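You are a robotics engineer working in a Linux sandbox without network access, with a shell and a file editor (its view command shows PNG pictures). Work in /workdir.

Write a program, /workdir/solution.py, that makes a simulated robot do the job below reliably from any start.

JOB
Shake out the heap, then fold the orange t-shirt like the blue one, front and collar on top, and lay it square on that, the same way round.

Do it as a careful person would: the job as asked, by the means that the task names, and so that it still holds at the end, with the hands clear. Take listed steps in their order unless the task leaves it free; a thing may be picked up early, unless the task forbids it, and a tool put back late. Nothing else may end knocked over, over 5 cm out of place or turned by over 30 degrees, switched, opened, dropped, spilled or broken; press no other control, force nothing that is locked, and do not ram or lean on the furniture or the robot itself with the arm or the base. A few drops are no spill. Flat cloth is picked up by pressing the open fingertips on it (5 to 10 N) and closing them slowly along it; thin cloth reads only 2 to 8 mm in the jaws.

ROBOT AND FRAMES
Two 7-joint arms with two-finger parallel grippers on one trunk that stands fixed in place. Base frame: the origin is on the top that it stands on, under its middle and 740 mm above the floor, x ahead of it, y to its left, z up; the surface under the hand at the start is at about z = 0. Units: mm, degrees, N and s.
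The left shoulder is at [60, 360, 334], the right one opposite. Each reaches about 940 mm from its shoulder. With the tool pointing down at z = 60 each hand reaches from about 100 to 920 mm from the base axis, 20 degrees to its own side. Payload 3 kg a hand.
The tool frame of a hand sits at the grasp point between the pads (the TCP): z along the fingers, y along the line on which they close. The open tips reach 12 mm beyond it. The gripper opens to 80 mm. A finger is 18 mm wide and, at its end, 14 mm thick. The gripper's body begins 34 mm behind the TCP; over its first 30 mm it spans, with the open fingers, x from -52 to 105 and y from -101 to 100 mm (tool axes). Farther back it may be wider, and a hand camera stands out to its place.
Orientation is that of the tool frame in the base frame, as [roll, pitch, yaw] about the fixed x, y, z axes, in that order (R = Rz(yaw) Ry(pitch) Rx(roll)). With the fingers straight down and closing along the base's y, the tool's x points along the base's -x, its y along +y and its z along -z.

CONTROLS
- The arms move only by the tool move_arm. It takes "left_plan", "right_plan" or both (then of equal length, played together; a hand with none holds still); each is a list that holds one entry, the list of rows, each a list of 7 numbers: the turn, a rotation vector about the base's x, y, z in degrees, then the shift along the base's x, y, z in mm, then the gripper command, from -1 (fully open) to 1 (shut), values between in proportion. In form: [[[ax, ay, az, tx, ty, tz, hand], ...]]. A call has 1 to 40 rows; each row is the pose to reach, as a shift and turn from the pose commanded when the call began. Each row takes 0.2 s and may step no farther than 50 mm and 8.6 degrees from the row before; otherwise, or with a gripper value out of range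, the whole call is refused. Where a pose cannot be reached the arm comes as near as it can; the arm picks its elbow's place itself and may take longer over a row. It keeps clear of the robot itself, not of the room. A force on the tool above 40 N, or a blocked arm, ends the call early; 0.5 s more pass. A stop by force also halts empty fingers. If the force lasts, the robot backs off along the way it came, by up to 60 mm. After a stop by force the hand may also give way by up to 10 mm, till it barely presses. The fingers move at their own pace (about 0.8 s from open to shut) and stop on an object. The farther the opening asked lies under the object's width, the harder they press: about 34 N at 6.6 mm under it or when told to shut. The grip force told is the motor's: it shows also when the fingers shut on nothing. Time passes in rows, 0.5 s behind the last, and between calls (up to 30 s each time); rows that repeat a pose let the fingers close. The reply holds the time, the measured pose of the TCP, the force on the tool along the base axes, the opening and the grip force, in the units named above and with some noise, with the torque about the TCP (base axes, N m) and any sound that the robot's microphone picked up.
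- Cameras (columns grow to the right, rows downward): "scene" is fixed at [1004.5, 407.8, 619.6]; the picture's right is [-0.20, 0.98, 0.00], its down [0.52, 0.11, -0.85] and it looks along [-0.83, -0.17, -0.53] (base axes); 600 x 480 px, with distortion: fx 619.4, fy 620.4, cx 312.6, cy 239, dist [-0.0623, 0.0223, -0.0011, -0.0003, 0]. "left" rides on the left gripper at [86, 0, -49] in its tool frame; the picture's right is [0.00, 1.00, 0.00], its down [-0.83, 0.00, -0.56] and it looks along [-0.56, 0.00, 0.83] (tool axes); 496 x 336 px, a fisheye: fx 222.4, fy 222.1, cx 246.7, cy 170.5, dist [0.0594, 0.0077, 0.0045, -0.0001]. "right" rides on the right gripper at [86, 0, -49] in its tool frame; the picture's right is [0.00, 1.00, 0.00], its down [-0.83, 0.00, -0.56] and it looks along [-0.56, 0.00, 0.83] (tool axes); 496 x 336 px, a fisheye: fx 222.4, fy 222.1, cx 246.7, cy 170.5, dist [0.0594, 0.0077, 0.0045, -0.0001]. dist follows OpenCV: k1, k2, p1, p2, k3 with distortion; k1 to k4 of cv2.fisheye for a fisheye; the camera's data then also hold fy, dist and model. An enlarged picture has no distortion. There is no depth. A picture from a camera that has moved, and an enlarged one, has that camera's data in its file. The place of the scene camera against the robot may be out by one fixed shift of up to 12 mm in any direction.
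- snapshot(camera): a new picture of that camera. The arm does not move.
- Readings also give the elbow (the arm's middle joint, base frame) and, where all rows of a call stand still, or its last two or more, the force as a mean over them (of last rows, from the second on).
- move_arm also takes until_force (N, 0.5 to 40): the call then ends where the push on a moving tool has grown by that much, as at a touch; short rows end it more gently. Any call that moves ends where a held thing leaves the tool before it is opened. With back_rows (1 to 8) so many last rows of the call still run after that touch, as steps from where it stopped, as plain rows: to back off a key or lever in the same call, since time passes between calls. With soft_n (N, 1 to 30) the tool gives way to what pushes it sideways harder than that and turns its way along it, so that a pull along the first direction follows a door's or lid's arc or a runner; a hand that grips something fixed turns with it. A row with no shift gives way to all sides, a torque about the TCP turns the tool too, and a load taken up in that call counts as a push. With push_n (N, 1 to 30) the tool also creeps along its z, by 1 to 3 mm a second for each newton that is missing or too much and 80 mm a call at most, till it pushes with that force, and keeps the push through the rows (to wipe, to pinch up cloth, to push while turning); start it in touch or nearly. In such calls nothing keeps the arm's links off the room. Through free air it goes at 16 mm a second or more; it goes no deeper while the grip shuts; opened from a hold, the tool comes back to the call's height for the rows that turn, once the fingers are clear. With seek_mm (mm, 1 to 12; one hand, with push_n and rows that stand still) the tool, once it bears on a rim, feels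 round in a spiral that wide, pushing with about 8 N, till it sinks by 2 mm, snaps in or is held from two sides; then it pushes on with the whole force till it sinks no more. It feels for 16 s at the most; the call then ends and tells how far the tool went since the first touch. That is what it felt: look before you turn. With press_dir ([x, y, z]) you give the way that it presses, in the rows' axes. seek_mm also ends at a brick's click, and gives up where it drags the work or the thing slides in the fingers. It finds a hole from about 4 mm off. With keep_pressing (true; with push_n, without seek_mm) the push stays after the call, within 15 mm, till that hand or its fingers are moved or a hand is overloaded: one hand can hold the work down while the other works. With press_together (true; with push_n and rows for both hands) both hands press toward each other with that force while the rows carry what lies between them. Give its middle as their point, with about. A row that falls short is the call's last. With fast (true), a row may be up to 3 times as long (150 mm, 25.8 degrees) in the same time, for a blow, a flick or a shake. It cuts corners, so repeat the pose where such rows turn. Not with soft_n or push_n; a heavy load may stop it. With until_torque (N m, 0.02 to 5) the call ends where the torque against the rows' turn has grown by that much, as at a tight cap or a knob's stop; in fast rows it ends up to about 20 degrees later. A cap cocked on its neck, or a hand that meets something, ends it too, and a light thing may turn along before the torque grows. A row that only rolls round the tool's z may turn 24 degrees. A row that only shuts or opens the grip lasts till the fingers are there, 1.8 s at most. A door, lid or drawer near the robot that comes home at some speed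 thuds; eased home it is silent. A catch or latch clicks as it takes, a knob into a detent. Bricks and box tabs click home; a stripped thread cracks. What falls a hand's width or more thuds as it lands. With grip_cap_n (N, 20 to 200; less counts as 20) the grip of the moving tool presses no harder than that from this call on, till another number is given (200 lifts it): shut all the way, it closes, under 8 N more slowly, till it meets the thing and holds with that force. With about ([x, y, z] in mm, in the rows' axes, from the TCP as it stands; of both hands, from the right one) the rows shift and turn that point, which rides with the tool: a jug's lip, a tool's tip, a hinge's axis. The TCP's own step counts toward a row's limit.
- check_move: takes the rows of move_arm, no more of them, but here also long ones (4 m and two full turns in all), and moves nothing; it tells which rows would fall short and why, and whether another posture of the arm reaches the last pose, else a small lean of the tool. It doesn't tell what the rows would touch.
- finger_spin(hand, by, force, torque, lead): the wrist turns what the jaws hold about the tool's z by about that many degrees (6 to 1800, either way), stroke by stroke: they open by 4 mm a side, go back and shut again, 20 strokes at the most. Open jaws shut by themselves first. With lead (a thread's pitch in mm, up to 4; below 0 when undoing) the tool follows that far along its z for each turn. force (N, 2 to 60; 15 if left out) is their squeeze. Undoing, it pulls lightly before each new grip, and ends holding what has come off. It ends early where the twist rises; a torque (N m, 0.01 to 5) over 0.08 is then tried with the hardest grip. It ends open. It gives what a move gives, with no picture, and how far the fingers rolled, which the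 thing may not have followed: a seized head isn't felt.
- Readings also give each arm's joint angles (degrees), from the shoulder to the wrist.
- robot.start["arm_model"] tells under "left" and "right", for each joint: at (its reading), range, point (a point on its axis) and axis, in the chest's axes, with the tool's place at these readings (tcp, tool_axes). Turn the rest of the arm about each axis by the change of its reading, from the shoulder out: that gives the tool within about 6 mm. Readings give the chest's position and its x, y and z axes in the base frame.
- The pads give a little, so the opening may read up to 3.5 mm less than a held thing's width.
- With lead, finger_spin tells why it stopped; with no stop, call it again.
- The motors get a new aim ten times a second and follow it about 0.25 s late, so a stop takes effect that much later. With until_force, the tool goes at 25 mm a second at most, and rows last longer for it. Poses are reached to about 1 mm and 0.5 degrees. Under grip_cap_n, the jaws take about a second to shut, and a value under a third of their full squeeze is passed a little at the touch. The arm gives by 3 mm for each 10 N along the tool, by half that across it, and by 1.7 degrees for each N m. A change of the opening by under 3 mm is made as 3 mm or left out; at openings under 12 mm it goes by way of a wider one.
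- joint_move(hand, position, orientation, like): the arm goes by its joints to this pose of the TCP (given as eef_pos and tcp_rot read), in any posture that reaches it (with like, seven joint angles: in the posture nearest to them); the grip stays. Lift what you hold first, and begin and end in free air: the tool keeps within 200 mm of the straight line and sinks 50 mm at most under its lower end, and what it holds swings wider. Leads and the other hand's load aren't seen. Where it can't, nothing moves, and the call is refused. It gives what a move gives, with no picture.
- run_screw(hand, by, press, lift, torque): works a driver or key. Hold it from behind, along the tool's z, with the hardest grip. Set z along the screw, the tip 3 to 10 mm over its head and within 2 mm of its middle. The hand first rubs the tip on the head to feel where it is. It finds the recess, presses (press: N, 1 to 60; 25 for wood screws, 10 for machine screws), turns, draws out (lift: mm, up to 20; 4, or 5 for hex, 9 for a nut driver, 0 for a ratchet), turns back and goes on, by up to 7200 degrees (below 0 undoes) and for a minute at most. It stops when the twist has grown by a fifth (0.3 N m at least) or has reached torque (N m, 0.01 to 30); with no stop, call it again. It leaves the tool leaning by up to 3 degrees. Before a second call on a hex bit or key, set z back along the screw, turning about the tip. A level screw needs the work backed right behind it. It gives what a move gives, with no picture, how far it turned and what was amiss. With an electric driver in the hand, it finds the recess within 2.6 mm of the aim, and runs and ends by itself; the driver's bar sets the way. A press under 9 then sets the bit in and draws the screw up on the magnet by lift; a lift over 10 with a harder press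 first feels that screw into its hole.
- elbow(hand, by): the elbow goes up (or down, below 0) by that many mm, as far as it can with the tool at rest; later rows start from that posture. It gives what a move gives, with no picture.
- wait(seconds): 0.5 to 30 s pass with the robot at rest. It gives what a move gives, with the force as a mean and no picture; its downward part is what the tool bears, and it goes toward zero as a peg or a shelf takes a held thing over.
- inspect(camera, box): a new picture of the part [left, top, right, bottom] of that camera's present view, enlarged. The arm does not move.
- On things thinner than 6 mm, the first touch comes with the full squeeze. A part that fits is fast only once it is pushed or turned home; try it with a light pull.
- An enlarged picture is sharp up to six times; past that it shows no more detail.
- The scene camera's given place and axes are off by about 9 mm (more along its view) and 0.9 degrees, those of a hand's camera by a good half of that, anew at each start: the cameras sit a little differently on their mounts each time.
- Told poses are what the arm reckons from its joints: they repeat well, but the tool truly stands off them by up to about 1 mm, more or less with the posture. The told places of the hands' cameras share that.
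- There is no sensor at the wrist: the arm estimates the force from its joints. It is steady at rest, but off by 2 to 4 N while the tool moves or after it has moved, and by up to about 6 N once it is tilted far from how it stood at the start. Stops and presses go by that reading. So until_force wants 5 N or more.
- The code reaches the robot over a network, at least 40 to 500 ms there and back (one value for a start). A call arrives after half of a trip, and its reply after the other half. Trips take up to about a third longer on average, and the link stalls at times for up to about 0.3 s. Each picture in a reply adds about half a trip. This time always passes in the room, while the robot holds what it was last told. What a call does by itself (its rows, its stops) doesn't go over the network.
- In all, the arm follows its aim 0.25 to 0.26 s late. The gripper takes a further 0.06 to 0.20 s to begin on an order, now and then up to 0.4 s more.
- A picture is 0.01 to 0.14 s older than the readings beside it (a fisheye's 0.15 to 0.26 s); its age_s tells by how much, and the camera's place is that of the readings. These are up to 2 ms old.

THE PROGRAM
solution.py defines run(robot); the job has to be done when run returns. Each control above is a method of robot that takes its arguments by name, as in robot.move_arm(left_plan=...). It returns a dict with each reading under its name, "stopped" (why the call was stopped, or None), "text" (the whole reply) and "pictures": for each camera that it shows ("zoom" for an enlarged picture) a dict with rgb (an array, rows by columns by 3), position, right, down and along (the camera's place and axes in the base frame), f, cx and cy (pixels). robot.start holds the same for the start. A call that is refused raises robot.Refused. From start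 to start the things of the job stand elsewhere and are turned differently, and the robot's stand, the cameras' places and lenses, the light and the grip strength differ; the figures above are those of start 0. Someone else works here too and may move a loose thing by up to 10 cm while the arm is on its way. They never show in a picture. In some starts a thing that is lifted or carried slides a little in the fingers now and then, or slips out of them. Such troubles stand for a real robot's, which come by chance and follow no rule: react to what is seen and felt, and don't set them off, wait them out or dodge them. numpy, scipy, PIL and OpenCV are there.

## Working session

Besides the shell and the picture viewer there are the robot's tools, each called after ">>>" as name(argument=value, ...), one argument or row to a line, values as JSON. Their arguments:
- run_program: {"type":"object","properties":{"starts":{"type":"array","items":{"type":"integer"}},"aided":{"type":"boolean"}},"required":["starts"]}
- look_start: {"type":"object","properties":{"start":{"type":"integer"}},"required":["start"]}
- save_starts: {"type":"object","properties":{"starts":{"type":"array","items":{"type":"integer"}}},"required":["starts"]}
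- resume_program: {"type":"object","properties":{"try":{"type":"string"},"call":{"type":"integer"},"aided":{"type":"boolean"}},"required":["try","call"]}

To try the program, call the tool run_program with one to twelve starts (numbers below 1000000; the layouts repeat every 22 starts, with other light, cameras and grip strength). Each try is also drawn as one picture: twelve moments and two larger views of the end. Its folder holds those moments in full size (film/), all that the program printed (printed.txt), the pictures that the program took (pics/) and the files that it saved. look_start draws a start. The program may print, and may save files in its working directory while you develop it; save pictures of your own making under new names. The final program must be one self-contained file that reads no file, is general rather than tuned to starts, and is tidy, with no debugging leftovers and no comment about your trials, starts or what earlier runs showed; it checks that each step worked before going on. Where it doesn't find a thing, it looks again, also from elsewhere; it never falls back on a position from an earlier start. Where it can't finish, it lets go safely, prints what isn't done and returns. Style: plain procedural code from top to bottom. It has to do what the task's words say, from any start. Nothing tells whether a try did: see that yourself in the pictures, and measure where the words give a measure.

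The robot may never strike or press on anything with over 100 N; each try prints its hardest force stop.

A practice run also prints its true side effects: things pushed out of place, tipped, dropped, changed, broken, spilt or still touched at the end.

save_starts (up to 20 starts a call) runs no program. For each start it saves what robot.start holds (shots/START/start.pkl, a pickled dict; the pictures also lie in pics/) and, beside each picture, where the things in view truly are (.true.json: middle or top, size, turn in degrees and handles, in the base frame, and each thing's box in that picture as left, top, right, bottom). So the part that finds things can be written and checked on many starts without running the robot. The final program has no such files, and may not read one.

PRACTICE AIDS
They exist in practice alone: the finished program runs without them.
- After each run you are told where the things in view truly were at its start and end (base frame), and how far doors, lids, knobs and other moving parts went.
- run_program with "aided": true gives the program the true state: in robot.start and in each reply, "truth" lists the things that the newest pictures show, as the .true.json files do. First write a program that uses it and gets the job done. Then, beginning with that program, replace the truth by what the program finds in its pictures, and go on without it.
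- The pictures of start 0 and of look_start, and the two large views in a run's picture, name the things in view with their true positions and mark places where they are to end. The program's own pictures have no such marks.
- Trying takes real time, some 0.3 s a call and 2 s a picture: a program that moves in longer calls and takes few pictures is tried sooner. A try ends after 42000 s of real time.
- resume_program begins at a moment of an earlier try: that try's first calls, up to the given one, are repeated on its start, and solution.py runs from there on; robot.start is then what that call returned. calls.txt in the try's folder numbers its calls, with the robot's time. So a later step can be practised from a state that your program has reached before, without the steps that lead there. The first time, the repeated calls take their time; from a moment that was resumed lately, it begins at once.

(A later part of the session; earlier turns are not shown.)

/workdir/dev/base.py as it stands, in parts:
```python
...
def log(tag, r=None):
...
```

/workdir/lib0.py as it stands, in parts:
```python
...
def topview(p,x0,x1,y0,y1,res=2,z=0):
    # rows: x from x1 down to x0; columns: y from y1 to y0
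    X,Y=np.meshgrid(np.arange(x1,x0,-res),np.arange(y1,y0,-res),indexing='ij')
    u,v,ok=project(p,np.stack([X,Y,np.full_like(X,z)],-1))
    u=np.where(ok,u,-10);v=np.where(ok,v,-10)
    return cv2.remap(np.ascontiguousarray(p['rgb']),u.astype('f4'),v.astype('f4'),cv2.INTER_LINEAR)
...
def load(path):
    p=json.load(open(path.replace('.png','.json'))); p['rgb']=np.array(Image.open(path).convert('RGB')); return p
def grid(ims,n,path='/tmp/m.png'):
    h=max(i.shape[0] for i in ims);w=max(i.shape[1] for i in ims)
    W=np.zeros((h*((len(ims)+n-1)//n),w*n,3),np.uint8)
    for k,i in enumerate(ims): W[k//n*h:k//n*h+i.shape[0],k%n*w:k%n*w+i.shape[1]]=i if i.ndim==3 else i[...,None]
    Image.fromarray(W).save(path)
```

>>> run_program(
  starts=[0,1,2,3,5,6,7,9,10,12,14,19],
  aided=true,
)

```text
start 0: the program ran to its end; ended at 12 s after 12 calls; force stops 0; side effects: none; picture: runs/007_start0/film.png
truly, at the start (base frame, mm): orange t-shirt middle [400.0, 246.0, 33.0], its own corners (two of the hem, then the upper outer ends) [[334.0, 166.0, 3.0], [413.0, 207.0, 1.0], [496.0, 218.0, 4.0], [322.0, 308.0, 1.0]], the middle of its top edge [459.0, 328.0, 11.0], 23% lying open; folded blue t-shirt middle [537.0, -4.0, 30.0], turned 136.0 degrees; folded yellow t-shirt middle [536.0, -12.0, 10.0], turned 133.0 degrees
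truly, at the end (base frame, mm): orange t-shirt middle [400.0, 246.0, 33.0], its own corners (two of the hem, then the upper outer ends) [[334.0, 166.0, 3.0], [413.0, 207.0, 1.0], [496.0, 218.0, 4.0], [322.0, 308.0, 1.0]], the middle of its top edge [459.0, 328.0, 11.0], 23% lying open

start 1: the program ran to its end; ended at 9 s after 12 calls; force stops 0; side effects: none; picture: runs/007_start1/film.png
truly, at the start (base frame, mm): orange t-shirt middle [390.0, -398.0, 33.0], its own corners (two of the hem, then the upper outer ends) [[303.0, -340.0, 3.0], [352.0, -414.0, 1.0], [372.0, -496.0, 4.0], [444.0, -313.0, 1.0]], the middle of its top edge [478.0, -447.0, 11.0], 23% lying open; folded blue t-shirt middle [181.0, -566.0, 30.0], turned 58.0 degrees; folded yellow t-shirt middle [171.0, -570.0, 10.0], turned 56.0 degrees
truly, at the end (base frame, mm): orange t-shirt middle [390.0, -398.0, 33.0], its own corners (two of the hem, then the upper outer ends) [[303.0, -340.0, 3.0], [352.0, -414.0, 1.0], [372.0, -496.0, 4.0], [444.0, -313.0, 1.0]], the middle of its top edge [478.0, -447.0, 11.0], 23% lying open

start 2: the program ran to its end; ended at 17 s after 12 calls; force stops 0; side effects: none; picture: runs/007_start2/film.png
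truly, at the start (base frame, mm): orange t-shirt middle [556.0, -365.0, 33.0], its own corners (two of the hem, then the upper outer ends) [[458.0, -330.0, 3.0], [523.0, -391.0, 1.0], [562.0, -465.0, 4.0], [587.0, -270.0, 1.0]], the middle of its top edge [653.0, -393.0, 11.0], 23% lying open; folded blue t-shirt middle [311.0, -499.0, 30.0], turned 44.0 degrees; folded yellow t-shirt middle [303.0, -498.0, 10.0], turned 41.0 degrees
truly, at the end (base frame, mm): orange t-shirt middle [556.0, -365.0, 33.0], its own corners (two of the hem, then the upper outer ends) [[458.0, -330.0, 3.0], [523.0, -391.0, 1.0], [562.0, -465.0, 4.0], [587.0, -270.0, 1.0]], the middle of its top edge [653.0, -393.0, 11.0], 23% lying open

start 3: the program ran to its end; ended at 8 s after 12 calls; force stops 0; side effects: none; picture: runs/007_start3/film.png
truly, at the start (base frame, mm): orange t-shirt middle [188.0, 156.0, 33.0], its own corners (two of the hem, then the upper outer ends) [[152.0, 58.0, 3.0], [213.0, 123.0, 1.0], [288.0, 161.0, 4.0], [93.0, 189.0, 1.0]], the middle of its top edge [216.0, 253.0, 11.0], 23% lying open; folded blue t-shirt middle [394.0, 12.0, 30.0], turned 151.0 degrees; folded yellow t-shirt middle [398.0, 2.0, 10.0], turned 148.0 degrees
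truly, at the end (base frame, mm): orange t-shirt middle [188.0, 156.0, 33.0], its own corners (two of the hem, then the upper outer ends) [[152.0, 58.0, 3.0], [213.0, 123.0, 1.0], [288.0, 161.0, 4.0], [93.0, 189.0, 1.0]], the middle of its top edge [216.0, 253.0, 11.0], 23% lying open

start 5: the program ran to its end; ended at 12 s after 12 calls; force stops 0; side effects: none; picture: runs/007_start5/film.png
truly, at the start (base frame, mm): orange t-shirt middle [339.0, 199.0, 33.0], its own corners (two of the hem, then the upper outer ends) [[306.0, 101.0, 3.0], [365.0, 168.0, 1.0], [438.0, 208.0, 4.0], [243.0, 228.0, 1.0]], the middle of its top edge [363.0, 297.0, 11.0], 23% lying open; folded blue t-shirt middle [514.0, -11.0, 30.0], turned 128.0 degrees; folded yellow t-shirt middle [514.0, -18.0, 10.0], turned 126.0 degrees
truly, at the end (base frame, mm): orange t-shirt middle [339.0, 199.0, 33.0], its own corners (two of the hem, then the upper outer ends) [[306.0, 101.0, 3.0], [365.0, 168.0, 1.0], [438.0, 208.0, 4.0], [243.0, 228.0, 1.0]], the middle of its top edge [363.0, 297.0, 11.0], 23% lying open

start 6: the program ran to its end; ended at 14 s after 12 calls; force stops 0; side effects: none; picture: runs/007_start6/film.png
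truly, at the start (base frame, mm): orange t-shirt middle [367.0, 222.0, 33.0], its own corners (two of the hem, then the upper outer ends) [[318.0, 130.0, 3.0], [387.0, 186.0, 1.0], [467.0, 213.0, 4.0], [278.0, 268.0, 1.0]], the middle of its top edge [409.0, 314.0, 11.0], 23% lying open; folded blue t-shirt middle [513.0, -7.0, 30.0], turned 146.0 degrees; folded yellow t-shirt middle [517.0, -17.0, 10.0], turned 144.0 degrees
truly, at the end (base frame, mm): orange t-shirt middle [367.0, 222.0, 33.0], its own corners (two of the hem, then the upper outer ends) [[318.0, 130.0, 3.0], [387.0, 186.0, 1.0], [467.0, 213.0, 4.0], [278.0, 268.0, 1.0]], the middle of its top edge [409.0, 314.0, 11.0], 23% lying open

start 7: the program ran to its end; ended at 10 s after 12 calls; force stops 0; side effects: none; picture: runs/007_start7/film.png
truly, at the start (base frame, mm): orange t-shirt middle [332.0, 256.0, 33.0], its own corners (two of the hem, then the upper outer ends) [[314.0, 153.0, 3.0], [362.0, 228.0, 1.0], [429.0, 279.0, 4.0], [232.0, 271.0, 1.0]], the middle of its top edge [342.0, 357.0, 11.0], 23% lying open; folded blue t-shirt middle [431.0, -3.0, 30.0], turned 133.0 degrees; folded yellow t-shirt middle [431.0, -10.0, 10.0], turned 131.0 degrees
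truly, at the end (base frame, mm): orange t-shirt middle [332.0, 256.0, 33.0], its own corners (two of the hem, then the upper outer ends) [[314.0, 153.0, 3.0], [362.0, 228.0, 1.0], [429.0, 279.0, 4.0], [232.0, 271.0, 1.0]], the middle of its top edge [342.0, 357.0, 11.0], 23% lying open

start 9: the program ran to its end; ended at 12 s after 12 calls; force stops 0; side effects: none; picture: runs/007_start9/film.png
truly, at the start (base frame, mm): orange t-shirt middle [316.0, 286.0, 33.0], its own corners (two of the hem, then the upper outer ends) [[266.0, 194.0, 3.0], [336.0, 249.0, 1.0], [416.0, 276.0, 4.0], [227.0, 332.0, 1.0]], the middle of its top edge [358.0, 377.0, 11.0], 23% lying open; folded blue t-shirt middle [419.0, 40.0, 30.0], turned 118.0 degrees; folded yellow t-shirt middle [419.0, 35.0, 10.0], turned 115.0 degrees
truly, at the end (base frame, mm): orange t-shirt middle [316.0, 286.0, 33.0], its own corners (two of the hem, then the upper outer ends) [[266.0, 194.0, 3.0], [336.0, 249.0, 1.0], [416.0, 276.0, 4.0], [227.0, 332.0, 1.0]], the middle of its top edge [358.0, 377.0, 11.0], 23% lying open; folded blue t-shirt middle [419.0, 40.0, 30.0], turned 118.0 degrees

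start 10: the program ran to its end; ended at 11 s after 12 calls; force stops 0; side effects: none; picture: runs/007_start10/film.png
truly, at the start (base frame, mm): orange t-shirt middle [363.0, 434.0, 33.0], its own corners (two of the hem, then the upper outer ends) [[416.0, 344.0, 3.0], [404.0, 433.0, 1.0], [422.0, 515.0, 4.0], [277.0, 381.0, 1.0]], the middle of its top edge [305.0, 517.0, 11.0], 23% lying open; folded blue t-shirt middle [584.0, 299.0, 30.0], turned 175.0 degrees; folded yellow t-shirt middle [589.0, 294.0, 10.0], turned 172.0 degrees
truly, at the end (base frame, mm): orange t-shirt middle [363.0, 434.0, 33.0], its own corners (two of the hem, then the upper outer ends) [[416.0, 344.0, 3.0], [404.0, 433.0, 1.0], [422.0, 515.0, 4.0], [277.0, 381.0, 1.0]], the middle of its top edge [305.0, 517.0, 11.0], 23% lying open; folded blue t-shirt middle [584.0, 299.0, 30.0], turned 175.0 degrees; folded yellow t-shirt middle [589.0, 294.0, 10.0], turned 172.0 degrees

start 12: the program ran to its end; ended at 11 s after 12 calls; force stops 0; side effects: none; picture: runs/007_start12/film.png
truly, at the start (base frame, mm): orange t-shirt middle [284.0, 293.0, 33.0], its own corners (two of the hem, then the upper outer ends) [[216.0, 214.0, 3.0], [296.0, 253.0, 1.0], [380.0, 263.0, 4.0], [207.0, 356.0, 1.0]], the middle of its top edge [345.0, 374.0, 11.0], 23% lying open; folded blue t-shirt middle [415.0, 55.0, 30.0], turned 143.0 degrees; folded yellow t-shirt middle [418.0, 45.0, 10.0], turned 140.0 degrees
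truly, at the end (base frame, mm): orange t-shirt middle [284.0, 293.0, 33.0], its own corners (two of the hem, then the upper outer ends) [[216.0, 214.0, 3.0], [296.0, 253.0, 1.0], [380.0, 263.0, 4.0], [207.0, 356.0, 1.0]], the middle of its top edge [345.0, 374.0, 11.0], 23% lying open; folded blue t-shirt middle [415.0, 55.0, 30.0], turned 143.0 degrees

start 14: the program ran to its end; ended at 12 s after 12 calls; force stops 0; side effects: none; picture: runs/007_start14/film.png
truly, at the start (base frame, mm): orange t-shirt middle [321.0, 176.0, 33.0], its own corners (two of the hem, then the upper outer ends) [[246.0, 104.0, 3.0], [329.0, 135.0, 1.0], [413.0, 136.0, 4.0], [250.0, 247.0, 1.0]], the middle of its top edge [389.0, 250.0, 11.0], 23% lying open; folded blue t-shirt middle [488.0, -26.0, 30.0], turned 135.0 degrees; folded yellow t-shirt middle [488.0, -34.0, 10.0], turned 133.0 degrees
truly, at the end (base frame, mm): orange t-shirt middle [321.0, 176.0, 33.0], its own corners (two of the hem, then the upper outer ends) [[246.0, 104.0, 3.0], [329.0, 135.0, 1.0], [413.0, 136.0, 4.0], [250.0, 247.0, 1.0]], the middle of its top edge [389.0, 250.0, 11.0], 23% lying open; folded blue t-shirt middle [488.0, -26.0, 30.0], turned 135.0 degrees

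start 19: the program ran to its end; ended at 15 s after 12 calls; force stops 0; side effects: none; picture: runs/007_start19/film.png
truly, at the start (base frame, mm): orange t-shirt middle [345.0, 123.0, 33.0], its own corners (two of the hem, then the upper outer ends) [[270.0, 50.0, 3.0], [353.0, 82.0, 1.0], [437.0, 84.0, 4.0], [273.0, 193.0, 1.0]], the middle of its top edge [412.0, 198.0, 11.0], 23% lying open; folded blue t-shirt middle [527.0, -7.0, 30.0], turned 139.0 degrees; folded yellow t-shirt middle [527.0, -16.0, 10.0], turned 136.0 degrees
truly, at the end (base frame, mm): orange t-shirt middle [345.0, 123.0, 33.0], its own corners (two of the hem, then the upper outer ends) [[270.0, 50.0, 3.0], [353.0, 82.0, 1.0], [437.0, 84.0, 4.0], [273.0, 193.0, 1.0]], the middle of its top edge [412.0, 198.0, 11.0], 23% lying open
```

```bash
cd /workdir; python3 -c "
from lib0 import *
import glob
ims=[]
for s in [3,1,19]:
    fs=sorted(glob.glob(f'runs/007_start{s}/pics/*.png'))[3:]
    for f in fs: ims.append(topview(load(f),-200,900,-800,800,5))
grid(ims,6)
"
```

```text
(no output)
```

View /tmp/m.png

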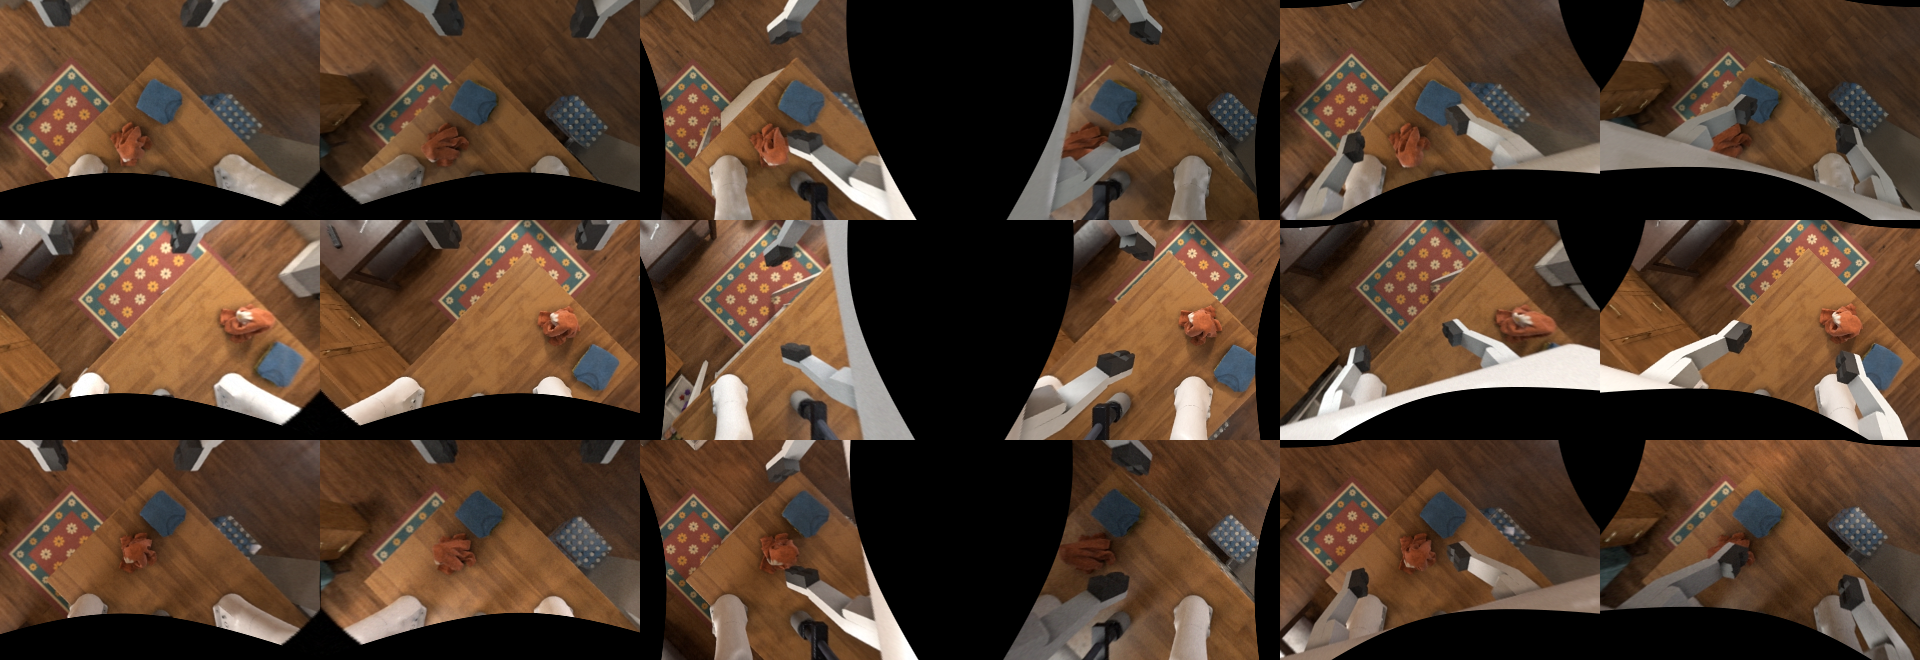

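```bash
cd /workdir; cat > /tmp/t.py <<'E'
import sys; sys.path.insert(0,'/workdir')
from lib0 import *
import glob
ims=[]
for s in [3,19,2,14]:
    fs=sorted(glob.glob(f'runs/007_start{s}/pics/*.png'))[3:]
    H=[];OK=[]
    for f in fs:
        p=load(f); p['rgb'][int(p['cy'])+62:]=0
        t=topview(p,-200,900,-800,800,4).astype('f4'); ok=cv2.erode((t.sum(2)>0).astype('u1'),np.ones((5,5)))>0
        L=np.log(cv2.GaussianBlur(t,(0,0),1)+3); a=L[...,0]-L[...,1]; b=L[...,2]-L[...,1]
        g=cv2.GaussianBlur(L[...,1],(0,0),4)
        H.append(L[...,1]-g); OK.append(ok&(cv2.erode(((a>.2)&(b<-.2)).astype('u1'),np.ones((5,5)))>0))
        if f==fs[0]: ims+=[t.astype('u1'),np.clip((a+.5*b)*600,0,255).astype('u1'),np.clip((-b-.2)*500,0,255).astype('u1')]; ff=[]
        ff.append(np.where(OK[-1],a+.5*b,np.nan))
    ims.append(np.nan_to_num(np.clip(np.nanmedian(ff,0)*600,0,255)).astype('u1'))
    num=0;den=1e-6
    for i in range(6):
        for j in range(i):
            w=(OK[i]&OK[j]).astype('f4')
            num=num+cv2.GaussianBlur(w*H[i]*H[j],(0,0),3);den=den+cv2.GaussianBlur(w*(H[i]**2+H[j]**2)/2,(0,0),3)
    ims.append(np.clip(128+200*num/den,0,255).astype('u1'))
grid(ims,5)
E
python3 /tmp/t.py 2>/dev/null
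```

```text
(no output)
```

View /tmp/m.png

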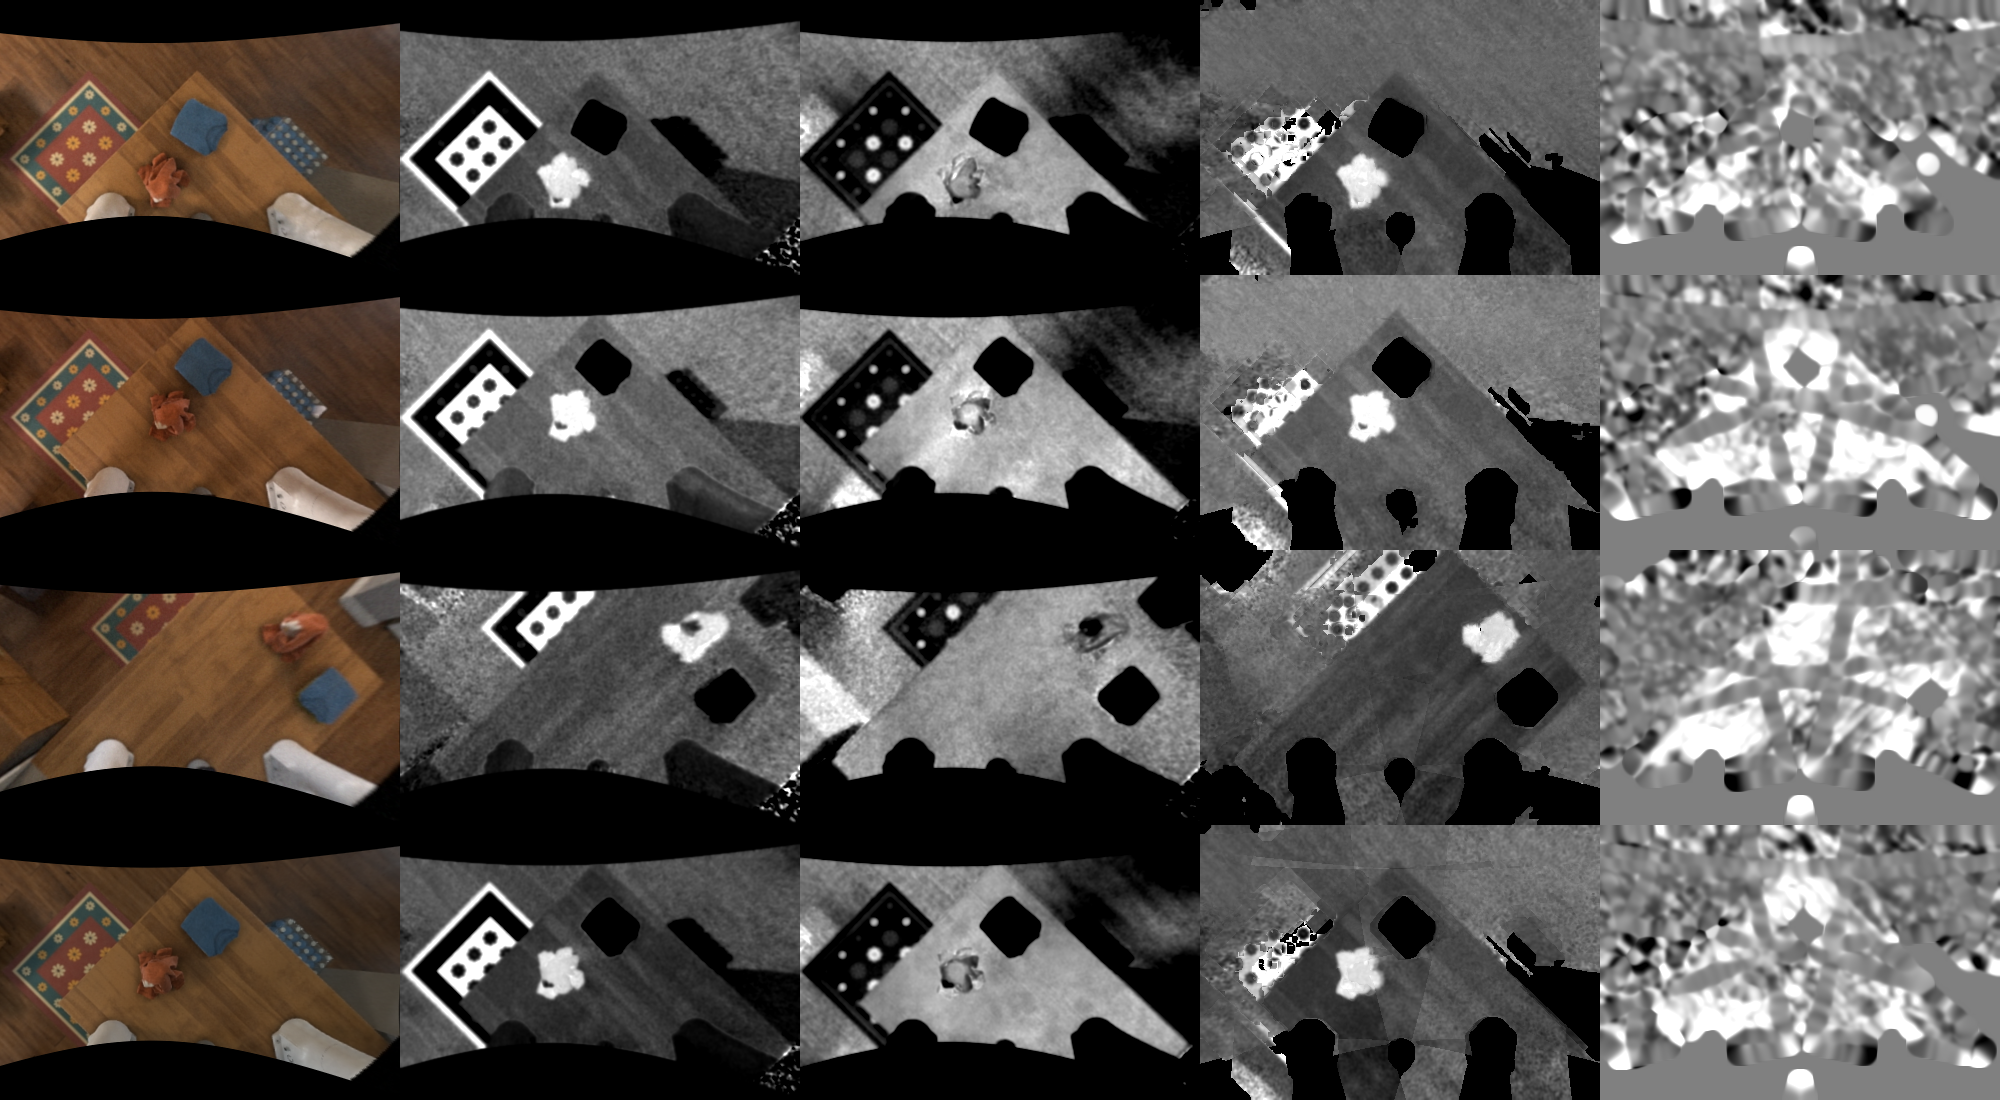

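```bash
cd /workdir && ls -la . dev runs && cat dev/base.py
```

```text
.:
total 44
drwxr-xr-x  7 agent agent 4096 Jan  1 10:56 .
drwxr-xr-x 22 root  root  4096 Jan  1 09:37 ..
drwxr-xr-x  2 agent agent 4096 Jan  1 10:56 dev
-rw-r--r--  1 agent agent 1527 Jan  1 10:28 lib0.py
drwxr-xr-x  2 agent agent 4096 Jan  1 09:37 pics
drwxr-xr-x 36 agent agent 4096 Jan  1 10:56 runs
drwxr-xr-x 22 agent agent 4096 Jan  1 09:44 shots
-rw-r--r--  1 agent agent 5847 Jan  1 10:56 solution.py
drwxr-xr-x  3 agent agent 4096 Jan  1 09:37 start0

dev:
total 44
drwxr-xr-x 2 agent agent 4096 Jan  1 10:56 .
drwxr-xr-x 7 agent agent 4096 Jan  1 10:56 ..
-rw-r--r-- 1 agent agent 5384 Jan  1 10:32 base.py
-rw-r--r-- 1 agent agent 1226 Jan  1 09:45 e1.py
-rw-r--r-- 1 agent agent 2594 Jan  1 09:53 e2.py
-rw-r--r-- 1 agent agent 4390 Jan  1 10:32 e3.py
-rw-r--r-- 1 agent agent  463 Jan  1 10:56 e4.py
-rw-r--r-- 1 agent agent 2061 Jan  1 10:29 kin.py
-rw-r--r-- 1 agent agent 3760 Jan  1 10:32 mock.py

runs:
total 144
drwxr-xr-x 36 agent agent 4096 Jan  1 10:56 .
drwxr-xr-x  7 agent agent 4096 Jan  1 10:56 ..
drwxr-xr-x  3 agent agent 4096 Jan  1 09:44 002_start1
drwxr-xr-x  4 agent agent 4096 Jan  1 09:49 003_start0
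drwxr-xr-x  4 agent agent 4096 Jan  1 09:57 004_start10
drwxr-xr-x  4 agent agent 4096 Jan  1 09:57 004_start32
drwxr-xr-x  4 agent agent 4096 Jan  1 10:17 005_start10
drwxr-xr-x  4 agent agent 4096 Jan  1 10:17 005_start120
drwxr-xr-x  4 agent agent 4096 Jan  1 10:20 005_start32
drwxr-xr-x  4 agent agent 4096 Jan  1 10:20 005_start54
drwxr-xr-x  4 agent agent 4096 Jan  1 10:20 005_start76
drwxr-xr-x  4 agent agent 4096 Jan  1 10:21 005_start98
drwxr-xr-x  4 agent agent 4096 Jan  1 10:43 006_start10
drwxr-xr-x  4 agent agent 4096 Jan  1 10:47 006_start120
drwxr-xr-x  4 agent agent 4096 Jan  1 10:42 006_start142
drwxr-xr-x  4 agent agent 4096 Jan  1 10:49 006_start164
drwxr-xr-x  4 agent agent 4096 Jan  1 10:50 006_start186
drwxr-xr-x  4 agent agent 4096 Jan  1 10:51 006_start208
drwxr-xr-x  4 agent agent 4096 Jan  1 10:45 006_start230
drwxr-xr-x  4 agent agent 4096 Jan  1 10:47 006_start252
drwxr-xr-x  4 agent agent 4096 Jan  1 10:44 006_start32
drwxr-xr-x  4 agent agent 4096 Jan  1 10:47 006_start54
drwxr-xr-x  4 agent agent 4096 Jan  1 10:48 006_start76
drwxr-xr-x  4 agent agent 4096 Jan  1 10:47 006_start98
drwxr-xr-x  4 agent agent 4096 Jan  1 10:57 007_start0
drwxr-xr-x  4 agent agent 4096 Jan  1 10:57 007_start1
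drwxr-xr-x  4 agent agent 4096 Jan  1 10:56 007_start10
drwxr-xr-x  4 agent agent 4096 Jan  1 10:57 007_start12
drwxr-xr-x  4 agent agent 4096 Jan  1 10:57 007_start14
drwxr-xr-x  4 agent agent 4096 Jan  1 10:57 007_start19
drwxr-xr-x  4 agent agent 4096 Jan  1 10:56 007_start2
drwxr-xr-x  4 agent agent 4096 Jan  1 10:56 007_start3
drwxr-xr-x  4 agent agent 4096 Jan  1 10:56 007_start5
drwxr-xr-x  4 agent agent 4096 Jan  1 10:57 007_start6
drwxr-xr-x  4 agent agent 4096 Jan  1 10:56 007_start7
drwxr-xr-x  4 agent agent 4096 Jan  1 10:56 007_start9
import os
import time
import numpy as np
import cv2
from scipy.spatial.transform import Rotation as Rot

HANDS = ("left", "right")
SIDE = {"left": 1, "right": -1}
CAM = np.array([86.0, 0, -49])
S = {}
T0 = time.time()
NUM = int(os.getcwd().split("start")[-1].split("_")[0]) if "start" in os.getcwd() else int(os.environ.get("NUM", 10))


def say(*a):
    with open("log.txt" if "start" in os.getcwd() else "/dev/stdout", "a") as f:
        print(*a, file=f)


def turn_of(p):
    return Rot.from_euler("ZYX", [p[3], -p[4], p[5]], degrees=True) * Rot.from_matrix(np.diag([-1.0, 1, -1]))


def note(r):
    S["last"] = r
    for h in HANDS:
        q = Rot.from_euler("xyz", r[h + "_tcp_rot"], degrees=True)
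        yaw, pitch, roll = (q * Rot.from_matrix(np.diag([-1.0, 1, -1]))).as_euler("ZYX", degrees=True)
        mid = -90 * SIDE[h]
        S[h] = np.array([*r[h + "_eef_pos"], (yaw - mid + 180) % 360 - 180 + mid, -pitch, roll, S[h][6] if h in S else 80])


def begin(robot):
    S["robot"] = robot
    note(robot.start)


def pose(x=None, y=None, z=None, yaw=None, tilt=None, roll=None, gap=None):
    return np.array([np.nan if v is None else v for v in (x, y, z, yaw, tilt, roll, gap)], float)


def route(ways, step, turn):
    cur = {h: S[h].copy() for h in ways}
    out = {h: [] for h in ways}
    for i in range(max(len(w) for w in ways.values())):
        nxt = {h: np.where(np.isnan(w[min(i, len(w) - 1)]), cur[h], w[min(i, len(w) - 1)]) for h, w in ways.items()}
        n = int(np.ceil(max(max(np.linalg.norm((nxt[h] - cur[h])[:3]) / step, np.linalg.norm((nxt[h] - cur[h])[3:6]) / turn, 0.5) for h in ways)))
        for h in ways:
            out[h] += [np.r_[(cur[h] + (nxt[h] - cur[h]) * (k + 1) / n)[:6], nxt[h][6]] for k in range(n)]
        cur = nxt
    return out


def go(ways, step=45, **opts):
    if step > 49:
        opts["fast"] = True
    rows = route(ways, step, 20 if step > 49 else 8)
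    n = len(next(iter(rows.values())))
    for a in range(0, n, 40):
        plans = {h + "_plan": [[[*map(float, (turn_of(p) * turn_of(S[h]).inv()).as_rotvec(degrees=True)), *map(float, p[:3] - S[h][:3]), float(1 - p[6] / 40)] for p in w[a:a + 40]]] for h, w in rows.items()}
        r = S["robot"].move_arm(**plans, **opts)
        note(r)
        for h, w in rows.items():
            aim = w[min(a + 39, n - 1)]
            S[h][6] = aim[6]
            if r["stopped"] or (np.linalg.norm(S[h][:3] - aim[:3]) > 8 and "push_n" not in opts):
                say("  OFF", h, S[h].round(), aim.round(), r["stopped"], r[h + "_joint angles"], [l for l in r["text"].split("\n") if ":" not in l[:24]])
                return False
    return True


def project(p, P):
    d = np.asarray(P, float) - np.asarray(p["position"])
    x, y, z = d @ np.asarray(p["right"]), d @ np.asarray(p["down"]), d @ np.asarray(p["along"])
    k = p.get("dist")
    if p.get("model") == "fisheye":
        r = np.hypot(x, y) + 1e-9
        t = np.arctan2(r, z)
        td = t * (1 + k[0] * t**2 + k[1] * t**4 + k[2] * t**6 + k[3] * t**8)
        u, v, ok = x / r * td, y / r * td, t < 1.05
    else:
        u, v = x / np.maximum(z, 1e-3), y / np.maximum(z, 1e-3)
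        r2 = u * u + v * v
        ok = (z > 1) & (r2 < 2.5)
        if k is not None:
            s = 1 + k[0] * r2 + k[1] * r2**2 + k[4] * r2**3
            u, v = u * s + 2 * k[2] * u * v + k[3] * (r2 + 2 * u * u), v * s + k[2] * (r2 + 2 * v * v) + 2 * k[3] * u * v
    u, v = p["cx"] + p["f"] * u, p["cy"] + p.get("fy", p["f"]) * v
    h, w = p["rgb"].shape[:2]
    return u, v, ok & (u >= 0) & (v >= 0) & (u <= w - 1) & (v <= h - 1)


def top_view(pic, centre, half, z=0.0, res=2.0):
    a = np.arange(-half, half, res)
    XY = np.stack(np.meshgrid(a + centre[0], a + centre[1], indexing="ij"), -1)
    u, v, ok = project(pic, np.dstack([XY, np.full(XY.shape[:2], z)]))
    return cv2.remap(np.ascontiguousarray(pic["rgb"]), u.astype("f4"), v.astype("f4"), cv2.INTER_LINEAR), ok, XY


def shirt_mask(rgb, ok):
    L = np.log(cv2.GaussianBlur(rgb.astype("f4"), (0, 0), 1.0) + 3)
    a, b = L[..., 0] - L[..., 1], L[..., 2] - L[..., 1]
    f = a + 0.5 * b
    wood = ok & (a > 0.2) & (f < 0.25) & (b < -0.25)
    m = (ok & (f > np.median(f[wood]) + 0.13) & (L[..., 0] > 3.6)).astype("u1")
    m = cv2.morphologyEx(m, cv2.MORPH_OPEN, np.ones((3, 3), "u1"))
    n, lab, st, cen = cv2.connectedComponentsWithStats(m)
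    if n < 2:
        return m
    k = 1 + np.argmax(st[1:, 4] * np.exp(-np.sum((cen[1:] - m.shape[0] / 2) ** 2, 1) / (m.shape[0] / 4) ** 2))
    c = max(cv2.findContours((lab == k).astype("u1"), cv2.RETR_EXTERNAL, cv2.CHAIN_APPROX_NONE)[0], key=len)
    return cv2.drawContours(np.zeros_like(m), [c], 0, 1, -1)


def log(tag, r=None):
    T = {t["name"]: t for t in (r or S["last"]).get("truth", [])}
    o = T.get("orange t-shirt", {})
    r = S["last"]
    say(f"[{tag}] t={r['time']} real={time.time()-T0:.0f}", *[f"{h[0]}:{S[h][:5].round().astype(int).tolist()} op {r[h+'_opening']} F {r[h+'_wrist_force']}" for h in HANDS])
    if o:
        say("     own", [[int(v) for v in c] for c in o["own_corners"]], "neck", [int(v) for v in o["neck"]], "open", o["lies_open"], "top", o["top_z"])
    return o


def unit(v):
    return np.asarray(v, float) / (np.linalg.norm(v) + 1e-9)


def heading(h, v):
    mid = -90 * SIDE[h]
    return (np.degrees(np.arctan2(v[1], v[0])) - mid + 180) % 360 - 180 + mid
```

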